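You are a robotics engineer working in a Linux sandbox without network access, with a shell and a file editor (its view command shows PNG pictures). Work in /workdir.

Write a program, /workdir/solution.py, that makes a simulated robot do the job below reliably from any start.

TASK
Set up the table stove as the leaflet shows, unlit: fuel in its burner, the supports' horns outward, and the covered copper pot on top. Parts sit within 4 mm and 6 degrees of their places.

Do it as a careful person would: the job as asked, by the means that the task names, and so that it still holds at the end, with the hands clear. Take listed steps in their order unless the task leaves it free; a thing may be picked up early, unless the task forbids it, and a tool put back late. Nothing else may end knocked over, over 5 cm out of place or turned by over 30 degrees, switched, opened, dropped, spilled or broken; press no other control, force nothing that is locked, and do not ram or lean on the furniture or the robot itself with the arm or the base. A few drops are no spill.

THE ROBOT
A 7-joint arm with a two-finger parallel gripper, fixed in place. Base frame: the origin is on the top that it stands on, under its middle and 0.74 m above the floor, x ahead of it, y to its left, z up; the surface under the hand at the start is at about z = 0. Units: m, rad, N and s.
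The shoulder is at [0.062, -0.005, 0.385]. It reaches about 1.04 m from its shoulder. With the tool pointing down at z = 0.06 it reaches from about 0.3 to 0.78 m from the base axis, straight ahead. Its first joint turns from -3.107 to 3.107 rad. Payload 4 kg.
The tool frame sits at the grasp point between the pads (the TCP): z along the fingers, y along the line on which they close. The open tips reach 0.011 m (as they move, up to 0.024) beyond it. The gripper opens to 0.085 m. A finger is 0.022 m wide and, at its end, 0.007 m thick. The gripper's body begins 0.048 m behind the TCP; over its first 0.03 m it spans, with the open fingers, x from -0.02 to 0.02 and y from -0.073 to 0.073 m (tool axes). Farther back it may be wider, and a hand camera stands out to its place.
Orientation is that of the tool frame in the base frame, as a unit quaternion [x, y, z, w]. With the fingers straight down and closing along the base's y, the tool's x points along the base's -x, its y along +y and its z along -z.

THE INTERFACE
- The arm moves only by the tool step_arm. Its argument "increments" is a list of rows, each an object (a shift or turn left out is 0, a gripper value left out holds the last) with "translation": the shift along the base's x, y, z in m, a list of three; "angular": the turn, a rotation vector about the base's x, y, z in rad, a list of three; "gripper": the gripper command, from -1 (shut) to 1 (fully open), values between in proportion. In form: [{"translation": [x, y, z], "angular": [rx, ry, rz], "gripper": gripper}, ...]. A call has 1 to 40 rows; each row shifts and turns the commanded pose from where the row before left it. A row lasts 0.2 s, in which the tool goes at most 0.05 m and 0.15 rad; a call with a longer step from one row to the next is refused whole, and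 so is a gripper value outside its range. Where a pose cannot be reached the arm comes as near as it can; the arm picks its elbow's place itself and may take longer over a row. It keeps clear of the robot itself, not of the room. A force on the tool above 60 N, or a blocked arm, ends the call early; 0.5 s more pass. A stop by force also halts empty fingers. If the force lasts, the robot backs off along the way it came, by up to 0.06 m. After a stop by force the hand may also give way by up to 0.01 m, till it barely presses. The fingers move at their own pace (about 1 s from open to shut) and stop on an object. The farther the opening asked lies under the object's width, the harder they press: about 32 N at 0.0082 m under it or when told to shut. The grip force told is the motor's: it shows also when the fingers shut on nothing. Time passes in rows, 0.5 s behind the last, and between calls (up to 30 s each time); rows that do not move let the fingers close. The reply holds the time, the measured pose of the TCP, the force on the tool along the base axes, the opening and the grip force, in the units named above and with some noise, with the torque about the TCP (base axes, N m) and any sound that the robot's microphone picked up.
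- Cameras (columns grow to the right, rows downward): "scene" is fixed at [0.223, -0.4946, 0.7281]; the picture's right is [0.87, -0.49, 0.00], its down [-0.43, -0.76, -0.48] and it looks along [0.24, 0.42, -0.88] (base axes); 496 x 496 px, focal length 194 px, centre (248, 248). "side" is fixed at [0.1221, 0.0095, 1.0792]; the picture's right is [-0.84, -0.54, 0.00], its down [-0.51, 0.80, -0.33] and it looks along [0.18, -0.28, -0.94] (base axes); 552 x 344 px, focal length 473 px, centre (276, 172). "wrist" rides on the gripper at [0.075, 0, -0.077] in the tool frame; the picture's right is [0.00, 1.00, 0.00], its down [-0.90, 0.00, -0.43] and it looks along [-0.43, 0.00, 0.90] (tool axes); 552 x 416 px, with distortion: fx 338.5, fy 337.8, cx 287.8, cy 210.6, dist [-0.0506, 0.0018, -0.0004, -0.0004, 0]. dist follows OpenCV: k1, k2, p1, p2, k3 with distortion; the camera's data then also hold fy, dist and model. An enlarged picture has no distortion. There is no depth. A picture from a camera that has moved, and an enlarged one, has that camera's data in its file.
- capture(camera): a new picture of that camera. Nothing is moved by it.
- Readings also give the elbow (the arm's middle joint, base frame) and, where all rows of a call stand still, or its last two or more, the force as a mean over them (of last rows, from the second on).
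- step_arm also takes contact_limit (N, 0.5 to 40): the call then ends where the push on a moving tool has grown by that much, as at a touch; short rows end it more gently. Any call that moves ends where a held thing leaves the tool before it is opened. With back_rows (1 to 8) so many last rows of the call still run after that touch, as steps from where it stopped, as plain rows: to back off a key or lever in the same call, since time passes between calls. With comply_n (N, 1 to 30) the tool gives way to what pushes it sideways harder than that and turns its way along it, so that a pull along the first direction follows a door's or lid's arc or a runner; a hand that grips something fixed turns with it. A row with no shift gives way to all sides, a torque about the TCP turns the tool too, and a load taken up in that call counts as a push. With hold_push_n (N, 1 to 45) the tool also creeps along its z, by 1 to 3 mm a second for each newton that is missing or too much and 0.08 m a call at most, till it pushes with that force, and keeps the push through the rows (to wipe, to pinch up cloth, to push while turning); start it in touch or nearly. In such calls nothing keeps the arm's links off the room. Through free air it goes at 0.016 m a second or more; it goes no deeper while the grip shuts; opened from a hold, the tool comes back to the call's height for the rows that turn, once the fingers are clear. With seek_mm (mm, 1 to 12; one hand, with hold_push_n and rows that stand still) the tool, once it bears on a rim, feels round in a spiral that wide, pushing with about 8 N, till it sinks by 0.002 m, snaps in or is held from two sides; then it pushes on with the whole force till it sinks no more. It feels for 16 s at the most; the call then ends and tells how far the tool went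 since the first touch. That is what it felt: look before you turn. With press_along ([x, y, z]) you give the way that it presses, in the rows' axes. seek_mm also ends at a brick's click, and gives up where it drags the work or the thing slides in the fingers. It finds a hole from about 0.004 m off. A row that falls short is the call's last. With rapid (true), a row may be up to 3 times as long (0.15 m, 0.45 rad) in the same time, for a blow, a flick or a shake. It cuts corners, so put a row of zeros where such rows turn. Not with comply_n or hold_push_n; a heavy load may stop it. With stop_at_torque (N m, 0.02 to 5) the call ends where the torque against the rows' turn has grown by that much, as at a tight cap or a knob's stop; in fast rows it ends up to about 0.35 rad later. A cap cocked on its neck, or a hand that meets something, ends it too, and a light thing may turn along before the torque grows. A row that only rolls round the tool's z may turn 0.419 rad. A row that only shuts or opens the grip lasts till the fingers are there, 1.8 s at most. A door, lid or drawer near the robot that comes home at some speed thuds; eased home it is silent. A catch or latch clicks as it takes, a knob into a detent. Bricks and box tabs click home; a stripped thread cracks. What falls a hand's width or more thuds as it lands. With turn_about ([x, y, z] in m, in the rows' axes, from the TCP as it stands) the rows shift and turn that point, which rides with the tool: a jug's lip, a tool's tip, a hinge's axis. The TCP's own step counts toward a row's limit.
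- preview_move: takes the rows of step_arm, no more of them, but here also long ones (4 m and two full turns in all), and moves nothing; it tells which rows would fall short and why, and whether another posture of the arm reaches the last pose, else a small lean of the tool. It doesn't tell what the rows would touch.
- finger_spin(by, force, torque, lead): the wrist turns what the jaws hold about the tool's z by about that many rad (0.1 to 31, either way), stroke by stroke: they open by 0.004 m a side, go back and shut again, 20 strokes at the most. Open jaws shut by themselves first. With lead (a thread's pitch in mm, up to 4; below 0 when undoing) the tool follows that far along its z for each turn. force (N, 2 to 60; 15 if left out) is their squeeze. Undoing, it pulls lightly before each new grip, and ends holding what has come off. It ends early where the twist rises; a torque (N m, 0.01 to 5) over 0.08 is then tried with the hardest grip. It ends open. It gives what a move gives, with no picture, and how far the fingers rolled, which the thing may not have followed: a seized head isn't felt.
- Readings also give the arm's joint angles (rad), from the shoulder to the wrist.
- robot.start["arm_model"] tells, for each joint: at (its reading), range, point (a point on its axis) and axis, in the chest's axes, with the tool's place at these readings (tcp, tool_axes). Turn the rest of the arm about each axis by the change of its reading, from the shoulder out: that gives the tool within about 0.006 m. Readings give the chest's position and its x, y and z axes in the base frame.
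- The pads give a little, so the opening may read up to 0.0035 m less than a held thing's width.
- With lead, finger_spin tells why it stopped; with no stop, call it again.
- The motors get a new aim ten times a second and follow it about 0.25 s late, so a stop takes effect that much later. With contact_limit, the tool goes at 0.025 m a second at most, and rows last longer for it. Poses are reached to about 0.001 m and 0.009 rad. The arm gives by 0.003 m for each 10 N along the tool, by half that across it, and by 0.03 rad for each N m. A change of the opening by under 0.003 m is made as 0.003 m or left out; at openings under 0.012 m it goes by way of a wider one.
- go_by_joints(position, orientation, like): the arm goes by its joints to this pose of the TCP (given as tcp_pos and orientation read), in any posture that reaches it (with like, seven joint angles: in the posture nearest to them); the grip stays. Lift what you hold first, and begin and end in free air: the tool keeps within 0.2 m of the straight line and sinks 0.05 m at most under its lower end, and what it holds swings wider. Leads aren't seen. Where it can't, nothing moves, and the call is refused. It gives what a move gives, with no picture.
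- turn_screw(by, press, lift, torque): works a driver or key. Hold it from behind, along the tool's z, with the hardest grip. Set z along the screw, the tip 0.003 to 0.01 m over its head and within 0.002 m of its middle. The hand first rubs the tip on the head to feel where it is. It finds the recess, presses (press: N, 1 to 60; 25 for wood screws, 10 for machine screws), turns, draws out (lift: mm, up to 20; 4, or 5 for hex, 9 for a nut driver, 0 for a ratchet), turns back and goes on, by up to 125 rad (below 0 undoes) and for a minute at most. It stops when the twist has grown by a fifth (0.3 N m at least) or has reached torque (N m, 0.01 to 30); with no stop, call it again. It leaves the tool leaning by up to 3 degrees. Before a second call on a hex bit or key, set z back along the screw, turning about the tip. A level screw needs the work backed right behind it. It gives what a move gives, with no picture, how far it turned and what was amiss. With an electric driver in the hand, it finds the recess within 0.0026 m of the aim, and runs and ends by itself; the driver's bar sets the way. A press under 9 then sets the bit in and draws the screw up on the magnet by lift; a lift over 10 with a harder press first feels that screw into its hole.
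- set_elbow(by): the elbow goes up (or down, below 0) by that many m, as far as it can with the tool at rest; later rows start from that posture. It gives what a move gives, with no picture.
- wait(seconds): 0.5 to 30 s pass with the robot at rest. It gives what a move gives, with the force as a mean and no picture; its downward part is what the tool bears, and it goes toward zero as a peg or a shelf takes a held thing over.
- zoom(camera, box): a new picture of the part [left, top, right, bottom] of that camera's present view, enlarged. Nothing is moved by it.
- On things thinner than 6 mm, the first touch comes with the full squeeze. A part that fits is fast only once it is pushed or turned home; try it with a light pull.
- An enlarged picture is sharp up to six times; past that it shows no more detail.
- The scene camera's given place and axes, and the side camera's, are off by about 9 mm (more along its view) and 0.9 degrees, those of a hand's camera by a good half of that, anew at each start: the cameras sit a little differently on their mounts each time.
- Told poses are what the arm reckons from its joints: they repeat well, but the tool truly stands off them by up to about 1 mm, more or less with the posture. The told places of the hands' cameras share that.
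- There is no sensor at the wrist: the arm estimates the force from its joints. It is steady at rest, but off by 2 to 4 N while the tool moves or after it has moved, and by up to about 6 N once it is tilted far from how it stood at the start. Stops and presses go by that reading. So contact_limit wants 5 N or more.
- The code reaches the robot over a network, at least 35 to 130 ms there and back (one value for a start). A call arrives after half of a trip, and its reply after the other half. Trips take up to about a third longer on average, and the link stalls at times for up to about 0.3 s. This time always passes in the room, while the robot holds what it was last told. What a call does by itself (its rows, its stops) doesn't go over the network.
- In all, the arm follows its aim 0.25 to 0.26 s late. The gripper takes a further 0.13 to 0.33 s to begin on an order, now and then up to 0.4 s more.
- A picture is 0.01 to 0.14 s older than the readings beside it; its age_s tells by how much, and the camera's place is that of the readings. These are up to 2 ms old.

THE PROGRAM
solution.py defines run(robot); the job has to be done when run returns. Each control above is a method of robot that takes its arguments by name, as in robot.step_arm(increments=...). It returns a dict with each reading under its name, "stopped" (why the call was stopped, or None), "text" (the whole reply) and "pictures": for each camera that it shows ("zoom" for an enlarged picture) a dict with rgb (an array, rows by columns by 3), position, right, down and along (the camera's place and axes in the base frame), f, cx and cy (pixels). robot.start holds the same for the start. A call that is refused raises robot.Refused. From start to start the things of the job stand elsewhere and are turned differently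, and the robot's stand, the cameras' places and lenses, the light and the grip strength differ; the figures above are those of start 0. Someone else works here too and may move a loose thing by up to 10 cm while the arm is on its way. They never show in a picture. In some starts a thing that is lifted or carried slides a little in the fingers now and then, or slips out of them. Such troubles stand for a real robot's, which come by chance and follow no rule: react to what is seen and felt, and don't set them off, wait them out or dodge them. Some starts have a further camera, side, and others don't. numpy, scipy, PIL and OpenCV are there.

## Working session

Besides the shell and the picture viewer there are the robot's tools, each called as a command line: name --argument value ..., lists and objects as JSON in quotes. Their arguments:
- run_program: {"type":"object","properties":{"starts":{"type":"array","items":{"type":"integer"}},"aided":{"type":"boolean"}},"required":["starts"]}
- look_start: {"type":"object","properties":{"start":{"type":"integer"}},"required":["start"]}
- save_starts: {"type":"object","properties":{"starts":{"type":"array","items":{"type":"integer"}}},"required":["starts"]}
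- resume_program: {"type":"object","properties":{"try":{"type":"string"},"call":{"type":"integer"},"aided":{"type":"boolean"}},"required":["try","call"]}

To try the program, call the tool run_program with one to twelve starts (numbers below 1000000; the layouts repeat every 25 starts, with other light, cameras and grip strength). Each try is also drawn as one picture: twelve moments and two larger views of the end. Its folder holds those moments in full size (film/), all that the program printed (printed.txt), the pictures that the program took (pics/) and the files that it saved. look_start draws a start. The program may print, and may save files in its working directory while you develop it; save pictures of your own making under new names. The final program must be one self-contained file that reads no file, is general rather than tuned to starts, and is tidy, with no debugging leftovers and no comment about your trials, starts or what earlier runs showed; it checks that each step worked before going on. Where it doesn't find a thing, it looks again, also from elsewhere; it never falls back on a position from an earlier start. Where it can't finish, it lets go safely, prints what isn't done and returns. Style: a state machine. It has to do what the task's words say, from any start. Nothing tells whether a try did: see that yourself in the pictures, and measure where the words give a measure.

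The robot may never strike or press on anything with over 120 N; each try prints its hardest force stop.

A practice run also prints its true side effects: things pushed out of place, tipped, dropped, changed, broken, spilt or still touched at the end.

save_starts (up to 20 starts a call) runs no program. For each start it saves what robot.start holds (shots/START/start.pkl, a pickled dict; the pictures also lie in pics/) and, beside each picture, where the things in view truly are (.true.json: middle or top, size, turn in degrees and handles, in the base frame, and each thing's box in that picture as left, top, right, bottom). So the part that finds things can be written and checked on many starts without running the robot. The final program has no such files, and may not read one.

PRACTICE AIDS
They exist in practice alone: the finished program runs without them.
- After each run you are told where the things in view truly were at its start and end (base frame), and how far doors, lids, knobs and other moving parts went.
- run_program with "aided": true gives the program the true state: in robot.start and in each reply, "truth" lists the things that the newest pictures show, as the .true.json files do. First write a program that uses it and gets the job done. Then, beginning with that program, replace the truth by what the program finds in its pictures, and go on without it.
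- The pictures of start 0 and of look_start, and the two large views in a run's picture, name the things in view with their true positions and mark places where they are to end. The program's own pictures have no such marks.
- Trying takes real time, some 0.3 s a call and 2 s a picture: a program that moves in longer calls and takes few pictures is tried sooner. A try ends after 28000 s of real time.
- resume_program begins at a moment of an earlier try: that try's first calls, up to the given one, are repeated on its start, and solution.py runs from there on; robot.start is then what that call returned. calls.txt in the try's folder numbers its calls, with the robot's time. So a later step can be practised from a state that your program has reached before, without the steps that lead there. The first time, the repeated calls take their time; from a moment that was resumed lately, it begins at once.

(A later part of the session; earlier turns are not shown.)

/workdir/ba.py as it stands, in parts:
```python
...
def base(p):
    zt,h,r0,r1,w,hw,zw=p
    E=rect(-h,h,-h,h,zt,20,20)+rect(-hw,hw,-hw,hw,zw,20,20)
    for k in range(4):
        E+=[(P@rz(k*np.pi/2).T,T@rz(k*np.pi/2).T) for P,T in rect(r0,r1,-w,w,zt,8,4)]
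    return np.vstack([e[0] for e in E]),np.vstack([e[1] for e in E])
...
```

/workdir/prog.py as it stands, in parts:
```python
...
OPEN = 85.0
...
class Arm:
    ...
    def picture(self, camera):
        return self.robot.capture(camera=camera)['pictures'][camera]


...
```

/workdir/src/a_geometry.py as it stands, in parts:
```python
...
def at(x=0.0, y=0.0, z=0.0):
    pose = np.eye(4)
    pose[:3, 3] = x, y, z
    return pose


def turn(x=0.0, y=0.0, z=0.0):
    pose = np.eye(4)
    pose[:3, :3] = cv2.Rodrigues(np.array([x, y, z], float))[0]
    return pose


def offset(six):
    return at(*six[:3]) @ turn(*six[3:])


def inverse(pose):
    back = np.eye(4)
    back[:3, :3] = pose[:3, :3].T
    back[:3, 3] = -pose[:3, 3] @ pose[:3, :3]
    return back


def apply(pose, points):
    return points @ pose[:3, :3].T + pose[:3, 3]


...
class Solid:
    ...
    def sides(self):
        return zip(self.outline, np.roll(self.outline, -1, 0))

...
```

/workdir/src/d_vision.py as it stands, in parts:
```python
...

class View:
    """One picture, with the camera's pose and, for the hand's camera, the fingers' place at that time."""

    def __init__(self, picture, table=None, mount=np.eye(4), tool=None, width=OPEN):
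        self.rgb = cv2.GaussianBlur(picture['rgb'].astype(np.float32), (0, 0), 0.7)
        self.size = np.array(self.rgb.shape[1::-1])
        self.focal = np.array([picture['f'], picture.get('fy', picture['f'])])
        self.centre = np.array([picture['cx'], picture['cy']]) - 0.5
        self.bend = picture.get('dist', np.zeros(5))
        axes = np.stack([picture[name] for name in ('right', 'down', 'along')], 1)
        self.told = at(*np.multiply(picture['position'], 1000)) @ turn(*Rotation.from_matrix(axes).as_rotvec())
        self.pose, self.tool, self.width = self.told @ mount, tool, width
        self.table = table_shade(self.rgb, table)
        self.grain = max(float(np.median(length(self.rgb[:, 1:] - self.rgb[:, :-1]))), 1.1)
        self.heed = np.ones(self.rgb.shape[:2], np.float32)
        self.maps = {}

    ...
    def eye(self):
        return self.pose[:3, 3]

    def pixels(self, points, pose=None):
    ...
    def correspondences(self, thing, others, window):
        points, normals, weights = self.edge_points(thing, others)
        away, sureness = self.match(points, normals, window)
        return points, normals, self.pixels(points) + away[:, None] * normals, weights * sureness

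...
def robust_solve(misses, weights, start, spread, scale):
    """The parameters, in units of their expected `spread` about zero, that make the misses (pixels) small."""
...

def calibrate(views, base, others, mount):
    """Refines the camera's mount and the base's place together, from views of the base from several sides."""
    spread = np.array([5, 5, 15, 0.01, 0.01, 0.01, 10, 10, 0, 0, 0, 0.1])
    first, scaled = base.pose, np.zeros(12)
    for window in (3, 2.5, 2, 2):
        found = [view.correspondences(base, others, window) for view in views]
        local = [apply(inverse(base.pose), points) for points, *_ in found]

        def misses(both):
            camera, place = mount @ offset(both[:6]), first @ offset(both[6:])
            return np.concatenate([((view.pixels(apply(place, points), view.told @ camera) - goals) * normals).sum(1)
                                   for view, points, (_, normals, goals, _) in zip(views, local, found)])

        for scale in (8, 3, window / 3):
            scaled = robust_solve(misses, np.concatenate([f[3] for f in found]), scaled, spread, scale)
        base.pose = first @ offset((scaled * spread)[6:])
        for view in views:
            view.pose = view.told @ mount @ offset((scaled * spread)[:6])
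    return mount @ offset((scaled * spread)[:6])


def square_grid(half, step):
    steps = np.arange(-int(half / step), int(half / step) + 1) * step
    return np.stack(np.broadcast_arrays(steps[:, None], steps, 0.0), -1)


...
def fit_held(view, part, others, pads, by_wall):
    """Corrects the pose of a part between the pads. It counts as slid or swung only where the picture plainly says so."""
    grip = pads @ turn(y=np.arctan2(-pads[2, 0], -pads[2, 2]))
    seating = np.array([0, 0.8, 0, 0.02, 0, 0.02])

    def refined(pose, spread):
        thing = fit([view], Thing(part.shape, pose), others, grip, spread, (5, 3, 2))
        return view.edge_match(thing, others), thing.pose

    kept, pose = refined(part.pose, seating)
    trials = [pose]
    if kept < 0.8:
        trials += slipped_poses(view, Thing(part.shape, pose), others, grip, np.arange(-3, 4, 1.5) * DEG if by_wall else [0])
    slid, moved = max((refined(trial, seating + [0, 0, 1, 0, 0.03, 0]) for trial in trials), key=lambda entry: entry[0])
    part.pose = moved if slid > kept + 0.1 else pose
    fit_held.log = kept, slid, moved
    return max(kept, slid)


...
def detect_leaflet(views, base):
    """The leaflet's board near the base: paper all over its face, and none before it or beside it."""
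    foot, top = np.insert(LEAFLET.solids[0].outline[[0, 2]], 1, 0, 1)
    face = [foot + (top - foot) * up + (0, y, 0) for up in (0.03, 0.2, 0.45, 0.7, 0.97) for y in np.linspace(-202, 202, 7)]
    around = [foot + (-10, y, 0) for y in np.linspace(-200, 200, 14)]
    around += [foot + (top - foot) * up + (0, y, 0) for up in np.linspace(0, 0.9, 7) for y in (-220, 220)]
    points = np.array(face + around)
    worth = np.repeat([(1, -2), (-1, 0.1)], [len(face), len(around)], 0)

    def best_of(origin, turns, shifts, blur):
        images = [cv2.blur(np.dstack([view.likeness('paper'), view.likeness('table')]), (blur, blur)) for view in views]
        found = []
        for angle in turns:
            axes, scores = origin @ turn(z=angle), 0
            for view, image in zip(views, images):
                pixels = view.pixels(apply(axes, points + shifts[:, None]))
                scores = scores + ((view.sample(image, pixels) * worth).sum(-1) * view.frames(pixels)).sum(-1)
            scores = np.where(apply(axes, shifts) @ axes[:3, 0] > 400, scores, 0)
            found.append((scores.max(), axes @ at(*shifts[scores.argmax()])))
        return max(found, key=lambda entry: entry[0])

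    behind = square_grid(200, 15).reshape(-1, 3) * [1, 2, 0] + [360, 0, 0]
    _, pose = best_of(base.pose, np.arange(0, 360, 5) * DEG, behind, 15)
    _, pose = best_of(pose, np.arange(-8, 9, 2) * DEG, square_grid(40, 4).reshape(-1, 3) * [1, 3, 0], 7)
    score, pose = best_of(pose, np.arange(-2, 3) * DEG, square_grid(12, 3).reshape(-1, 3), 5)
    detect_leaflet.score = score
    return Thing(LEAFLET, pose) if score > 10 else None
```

```bash
cd /workdir && cat notes.py snap.py; grep -h " check " runs/014_start1{01,08,13,15,16}/notes.txt | awk '{$1="";$2="";print}' | tr -d ',' | head -50 | paste - - ; grep -h " hold " runs/014_*/notes.txt | sed 's/.*q //' | awk '{printf "%s/%d ",$1,$3}' | tr ' ' '\n' | sort -n | head -30 | tr '\n' ' '
```

```text
"nt.py RUN..: the notable lines of the notes"
import sys,re,ast
for r in sys.argv[1:]:
    print('==',r); P=[];C=[];H=[];S=[]
    for l in open(r+'/notes.txt').read().split('\n'):
        m=re.search(r'\[[^\]]*\]',l)
        v=ast.literal_eval(m.group(0)) if m and ',' in m.group(0) else None
        if ' hold ' in l:
            q=float(l.split('q ')[1].split()[0]); H.append(q)
            if max(map(abs,v))>2.2 or q<.45: print(l)
        elif l.startswith('   stove'):
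            q=float(l.split('q ')[1]); S.append(q)
            if max(map(abs,v))>1.3 or q<.5: print(l)
        elif ' at [' in l:
            if max(abs(v[0]),abs(v[1]))>1.5 or v[2]<-2.5: print(l)
        elif ' check ' in l:
            C.append(l.split('] [')[1][:-1].split()[0])
            if max(map(abs,v))>1.6: print(l)
        elif ' picked ' in l:
            P.append(l.split(' [')[0].split()[-1])
            if max(map(abs,v))>1.6: print(l)
        elif 'touch' in l or l.endswith('in place'): pass
        else: print(l[:170])
    print(' pick',' '.join(P),'\n check',' '.join(C),'\n hold min',min(H or [0]),'stove min',min(S or [0]))
"snap.py RUN..: replays the runs and pickles the job's state at each capture -> snaps/RUN.pkl"
from rp import *
import os,copy
os.makedirs('snaps',exist_ok=True)
for run in sys.argv[1:]:
    M=module_of(run); log=pickle.load(open('runs/'+run+'/log.pkl','rb')); F=replay.Fake(log,False); out=[]
    look=M.Job.look
    def parts(t):
        ex=[]; sh=t.shape
        for s in sh.solids:
            if isinstance(s,M.Moved):
                for S in (M.CUP,M.BLOCK,M.SPREADER,M.SUPPORT,M.RING,M.POT,M.LID):
                    if s.solid is S.solids[0]: ex.append((S.name,s.pose))
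        return sh.name,t.pose.copy(),ex
    def g(s):
        v=look(s); fr=sys._getframe(1); caller=fr.f_code.co_name
        if caller=='look_at': caller=fr.f_back.f_code.co_name
        out.append(dict(i=F.i,state=caller,pic=log[F.i][2]['pictures']['wrist'],tool=s.arm.pose,width=s.arm.width,mount=s.mount,table=s.table,step=s.step.shape.name,
            things=[parts(t) for t in s.things()],hold=s.hold,first=not s.hold_match,part=None if s.part is None else s.part.pose.copy(),truth=log[F.i][2].get('truth'),joints=s.arm.joints))
        return v
    M.Job.look=g
    try:
        with contextlib.redirect_stdout(io.StringIO()): M.Job(F).run()
    except replay.Diverged as e: print(run,'ends',e)
    pickle.dump(out,open(f'snaps/{run}.pkl','wb'))
  [0.9 0.1 0.2 -0.0 0.0 -0.0] [0.97 0.98]	  [0.3 0.2 0.0 -0.1 -0.3 -0.0] [0.91 0.97]
  [0.1 -0.2 -0.0 -0.2 -0.2 0.0] [0.9 0.81]	  [0.4 -0.3 0.1 -0.2 -0.3 -0.3] [0.77 0.18]
  [-0.7 0.1 0.1 0.1 -0.5 0.0] [0.74 0.13]	  [0.1 0.4 -0.0 -0.2 -0.2 -0.1] [0.74 0.8 ]
  [0.1 0.4 0.1 0.1 -0.2 -0.1] [0.8 0.12]	  [0.3 -1.5 0.1 -0.2 0.2 0.0] [0.92 0.79]
  [-0.0 0.2 0.1 0.2 0.1 0.5] [0.89 0.66]	  [-0.0 -0.0 0.0 -0.1 -0.3 0.0] [0.87 0.91]
  [1.0 0.4 0.3 0.1 0.0 -0.0] [0.93 0.98]	  [0.2 0.6 -0.0 0.1 0.1 0.0] [0.88 0.96]
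  [0.0 -0.3 0.2 -0.2 0.0 -0.0] [0.91 0.87]	  [-0.8 0.4 0.0 0.0 0.3 -0.3] [0.57 0.57]
  [0.4 -0.1 0.0 0.1 -0.1 0.0] [0.77 0.57]	  [-0.6 -0.1 0.1 -0.2 -0.2 0.1] [0.75 0.48]
  [0.8 -0.2 0.0 -0.0 -0.1 0.1] [0.53 0.41]	  [-0.0 -0.1 -0.1 -0.0 0.2 -0.0] [0.93 0.73]
  [0.0 0.1 0.0 0.1 -0.0 -0.5] [0.94 0.88]	  [-0.0 0.0 0.2 0.2 -0.1 -0.0] [0.91 0.87]
  [0.5 -0.7 0.2 0.2 -0.2 -0.0] [0.94 0.94]	  [-0.1 -0.0 0.1 -0.1 -0.1 0.0] [0.9 0.95]
  [0.2 0.2 -0.0 0.1 -0.3 0.0] [0.9 0.85]	  [0.1 -0.3 0.0 0.1 -0.3 -0.3] [0.75 0.59]
  [-0.3 -0.0 0.1 -0.2 -0.3 0.1] [0.86 0.54]	  [-0.8 -0.1 0.1 0.1 -0.0 0.2] [0.76 0.15]
  [0.0 -0.3 0.0 -0.1 0.1 0.3] [0.79 0.46]	  [0.0 -0.1 0.0 -0.0 0.0 0.0] [0.93 0.75]
  [0.1 -0.0 0.1 -0.1 -0.1 0.2] [0.91 0.85]	  [-0.0 0.0 0.2 -0.2 0.4 0.0] [0.86 0.9 ]
  [0.1 -1.3 0.3 -0.4 0.4 0.0] [0.92 0.98]	  [-0.0 0.2 0.1 -0.1 -0.1 0.0] [0.88 0.94]
  [0.0 -0.2 0.1 -0.2 0.1 0.0] [0.92 0.85]	  [-0.0 0.4 0.1 0.0 -0.1 -0.1] [0.81 0.11]
  [-0.5 0.7 0.0 -0.2 0.1 0.1] [0.78 0.14]	  [-0.4 0.1 -0.0 -0.1 0.1 0.0] [0.81 0.58]
  [-0.7 0.3 0.1 0.2 -0.2 0.1] [0.81 0.12]	  [-0.2 -0.1 0.2 -0.2 0.1 0.0] [0.94 0.83]
  [0.1 0.5 0.3 0.3 0.1 0.3] [0.9 0.65]	  [0.6 0.3 0.9 -0.2 0.1 0.0] [0.85 0.94]
  [-0.2 -0.2 -0.1 -0.0 0.1 0.0] [0.89 0.81]	  [-0.1 0.4 0.1 -0.3 0.1 -0.0] [0.87 0.96]
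  [0.5 0.7 -0.1 0.2 -0.1 0.0] [0.88 0.81]	  [-0.2 0.0 0.0 0.1 -0.3 0.1] [0.78 0.5 ]
  [0.1 0.2 0.1 0.2 -0.3 0.1] [0.8 0.52]	  [0.8 -0.7 0.0 -0.0 -0.3 0.1] [0.79 0.56]
  [0.5 0.3 0.1 0.3 -0.2 0.1] [0.74 0.58]	  [0.1 0.2 -0.0 0.3 -0.1 0.0] [0.9 0.69]
  [0.1 0.1 -0.1 0.1 -0.1 -0.4] [0.93 0.89]	  [-0.1 0.1 0.2 0.2 0.2 -0.0] [0.92 0.84]
0.55/32 0.57/32 0.59/32 0.60/31 0.63/32 0.64/32 0.65/32 0.65/32 0.65/32 0.65/32 0.65/32 0.66/32 0.66/32 0.67/32 0.67/32 0.68/32 0.68/50 0.69/32 0.69/32 0.69/32 0.70/31 0.70/32 0.70/32 0.70/32 0.70/50 0.71/29 0.71/31 0.71/31 0.71/32 0.71/32 
```

```bash
cd /workdir && cp -r src src_014b && python - <<'EOF'
import re
p='src/d_vision.py'; s=open(p).read()
s=s.replace('''class View:
    """One picture, with the camera's pose and, for the hand's camera, the fingers' place at that time."""

    def __init__(self, picture, table=None, mount=np.eye(4), tool=None, width=OPEN):
''','''def told_pose(picture):
    axes = np.stack([picture[name] for name in ('right', 'down', 'along')], 1)
    return at(*np.multiply(picture['position'], 1000)) @ turn(*Rotation.from_matrix(axes).as_rotvec())


class View:
    """One picture. For the hand's camera: with the tool's pose, the camera's pose on it and the fingers' opening."""

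    def __init__(self, picture, table=None, tool=None, camera=None, width=OPEN):
''')
s=s.replace('''        axes = np.stack([picture[name] for name in ('right', 'down', 'along')], 1)
        self.told = at(*np.multiply(picture['position'], 1000)) @ turn(*Rotation.from_matrix(axes).as_rotvec())
        self.pose, self.tool, self.width = self.told @ mount, tool, width
''','''        self.pose = told_pose(picture) if tool is None else tool @ camera
        self.tool, self.width = tool, width
''')
a=s.index('def calibrate('); b=s.index('def square_grid')
s=s[:a]+'''def calibrate(views, base, camera):
    """Refines the camera's pose on the hand and the base's place together, from views of the base from several sides."""
    spread = np.array([5, 5, 15, 0.01, 0.01, 0.01, 10, 10, 0, 0, 0, 0.1])
    first, scaled = base.pose, np.zeros(12)
    for window in (3, 2.5, 2, 2):
        found = [view.correspondences(base, [], window) for view in views]
        local = [apply(inverse(base.pose), points) for points, *_ in found]

        def misses(both):
            mounted, place = camera @ offset(both[:6]), first @ offset(both[6:])
            return np.concatenate([((view.pixels(apply(place, points), view.tool @ mounted) - goals) * normals).sum(1)
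                                   for view, points, (_, normals, goals, _) in zip(views, local, found)])

        for scale in (8, 3, window / 3):
            scaled = robust_solve(misses, np.concatenate([f[3] for f in found]), scaled, spread, scale)
        base.pose = first @ offset((scaled * spread)[6:])
        for view in views:
            view.pose = view.tool @ camera @ offset((scaled * spread)[:6])
    return camera @ offset((scaled * spread)[:6])


'''+s[b:]
s=s.replace("    seating = np.array([0, 0.8, 0, 0.02, 0, 0.02])","    seating = np.array([0.3, 0.8, 0.3, 0.02, 0, 0.02])")
s=s.replace("    detect_leaflet.score = score\n","")
open(p,'w').write(s)
EOF
grep -n "def detect(" -A16 src/d_vision.py | head -20; cat rp.py replay.py lg.py pics.py
```

```text
352:def detect(view, shape, rests, others, centre, reach):
353-    """Looks for a shape in one of its resting poses. Gives the best match: how good it is, and the thing."""
354-    best = 0, None
355-    for rest in rests:
356-        for spot in candidates(view, Thing(shape, rest), centre, reach, 3):
357-            for pose in guesses(view, Thing(shape, rest), others, spot, 0.4 * shape.reach, 2):
358-                thing = Thing(shape, pose)
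359-                quality = settle(view, thing, others, max(shape.reach / 12, 3))
360-                quality *= min(view.share_in_sight(thing, others) / 0.6, 1)
361-                if quality > best[0]:
362-                    best = quality, thing
363-            if best[0] > 0.7:
364-                break
365-    return best
366-
367-
368-def detect_leaflet(views, base):
"rp.py RUN:i,j ... : replays runs with their own solution.py and draws the known things on these captures"
from dv import *
import prog, replay, types, io, contextlib
def module_of(run):
    src=open('runs/'+run+'/solution.py').read().split('# ---- dev logging')[0]
    M=types.ModuleType('m'); sys.modules['m']=M; exec(src,M.__dict__); return M
def replay_run(run,wanted=(),M=None,stop=True,k=1,gamma=1.7,verbose=False):
    M=M or module_of(run)
    log=pickle.load(open('runs/'+run+'/log.pkl','rb')); F=replay.Fake(log,False); ims={}
    class Spy:
        start=F.start; Refused=F.Refused
        def __getattr__(s,name):
            f=getattr(F,name)
            def call(**kw):
                if F.i in wanted:
                    T=[t for t in job.things()+[job.part if job.hold is not None else None] if t is not None and t.shape.name not in ('wall','robot stand','post','leaflet')]
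                    ims[F.i]=draw(job.views[-1],T,k=k,gamma=gamma); cv2.putText(ims[F.i],run[4:]+' #'+str(F.i),(3,14),0,.5,(0,255,255))
                    if verbose: print(F.i,[(t.shape.name,t.pose[:3,3].round().tolist(),round(t.pose[2,2],1)) for t in T],file=sys.stderr)
                if wanted and stop and F.i>=max(wanted): raise replay.Diverged('done')
                return f(**kw)
            return call
    job=M.Job(Spy()); job.F=F
    try:
        with contextlib.redirect_stdout(io.StringIO()): job.run()
    except replay.Diverged as e: print('replay ends:',e)
    return job,ims,log
if __name__=='__main__':
    I=[]
    for a in sys.argv[1:]:
        r,ii=a.split(':',1); I+=list(replay_run(r,[int(i) for i in eval('np.r_['+ii+']')],verbose=True)[1].values())
    mont(I,'v/a.png',3,552,416)
"replay.py RUN_DIR: runs prog.py on the logged replies until the calls differ"
import pickle,sys,numpy as np
class Diverged(BaseException): pass
class Fake:
    class Refused(Exception): pass
    def __init__(s,log,strict=True): s.log=log; s.start=log[0][2]; s.i=0; s.strict=strict
    def __getattr__(s,name):
        def call(**kw):
            s.i+=1
            if s.i>=len(s.log): raise Diverged('end')
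            n,k,r=s.log[s.i]
            if n!=name: raise Diverged(f'{s.i} {n} {name}')
            if s.strict and name=='go_by_joints' and np.abs(np.subtract(k['position'],kw['position'])).max()>0.01: raise Diverged(f'{s.i} pos')
            if isinstance(r,str): raise s.Refused(r)
            return r
        return call
import pickle,sys,numpy as np
L=pickle.load(open(sys.argv[1]+'/log.pkl','rb'))
for i in eval('np.r_['+sys.argv[2]+']'):
    n,k,r=L[i]
    if 'increments' in k: rows=k['increments']; k=dict(k); k['increments']=(len(rows),(1000*np.sum([x.get('translation',[0,0,0]) for x in rows],0)).round(1).tolist(),rows[0].get('gripper'))
    if n=='go_by_joints': k=''
    print(i,n,k,r if isinstance(r,str) else {a:r[a] for a in('t','tcp_pos','force','torque','width','gripper_force') if a in r}, '' if isinstance(r,str) else (r.get('stopped') or '')[:40], '' if isinstance(r,str) or len(sys.argv)<4 else r.get('text'))
"pics.py RUN:i,j RUN:k : montage of logged captures"
import pickle,cv2,sys,numpy as np
from mont import mont
I=[]
for a in sys.argv[1:]:
    r,ii=a.split(':',1); L=pickle.load(open('runs/'+r+'/log.pkl','rb'))
    for i in eval('np.r_['+ii+']'):
        if L[i][0] in('capture','zoom'):
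            im=np.ascontiguousarray(list(L[i][2]['pictures'].values())[0]['rgb'][...,::-1]); cv2.putText(im,r[4:]+' #%d'%i,(3,14),0,.5,(0,255,255)); I.append(im)
mont(I,'/workdir/v/a.png',4 if len(I)>9 else 3,460 if len(I)>9 else 552,347 if len(I)>9 else 416,gain=1.4)
```

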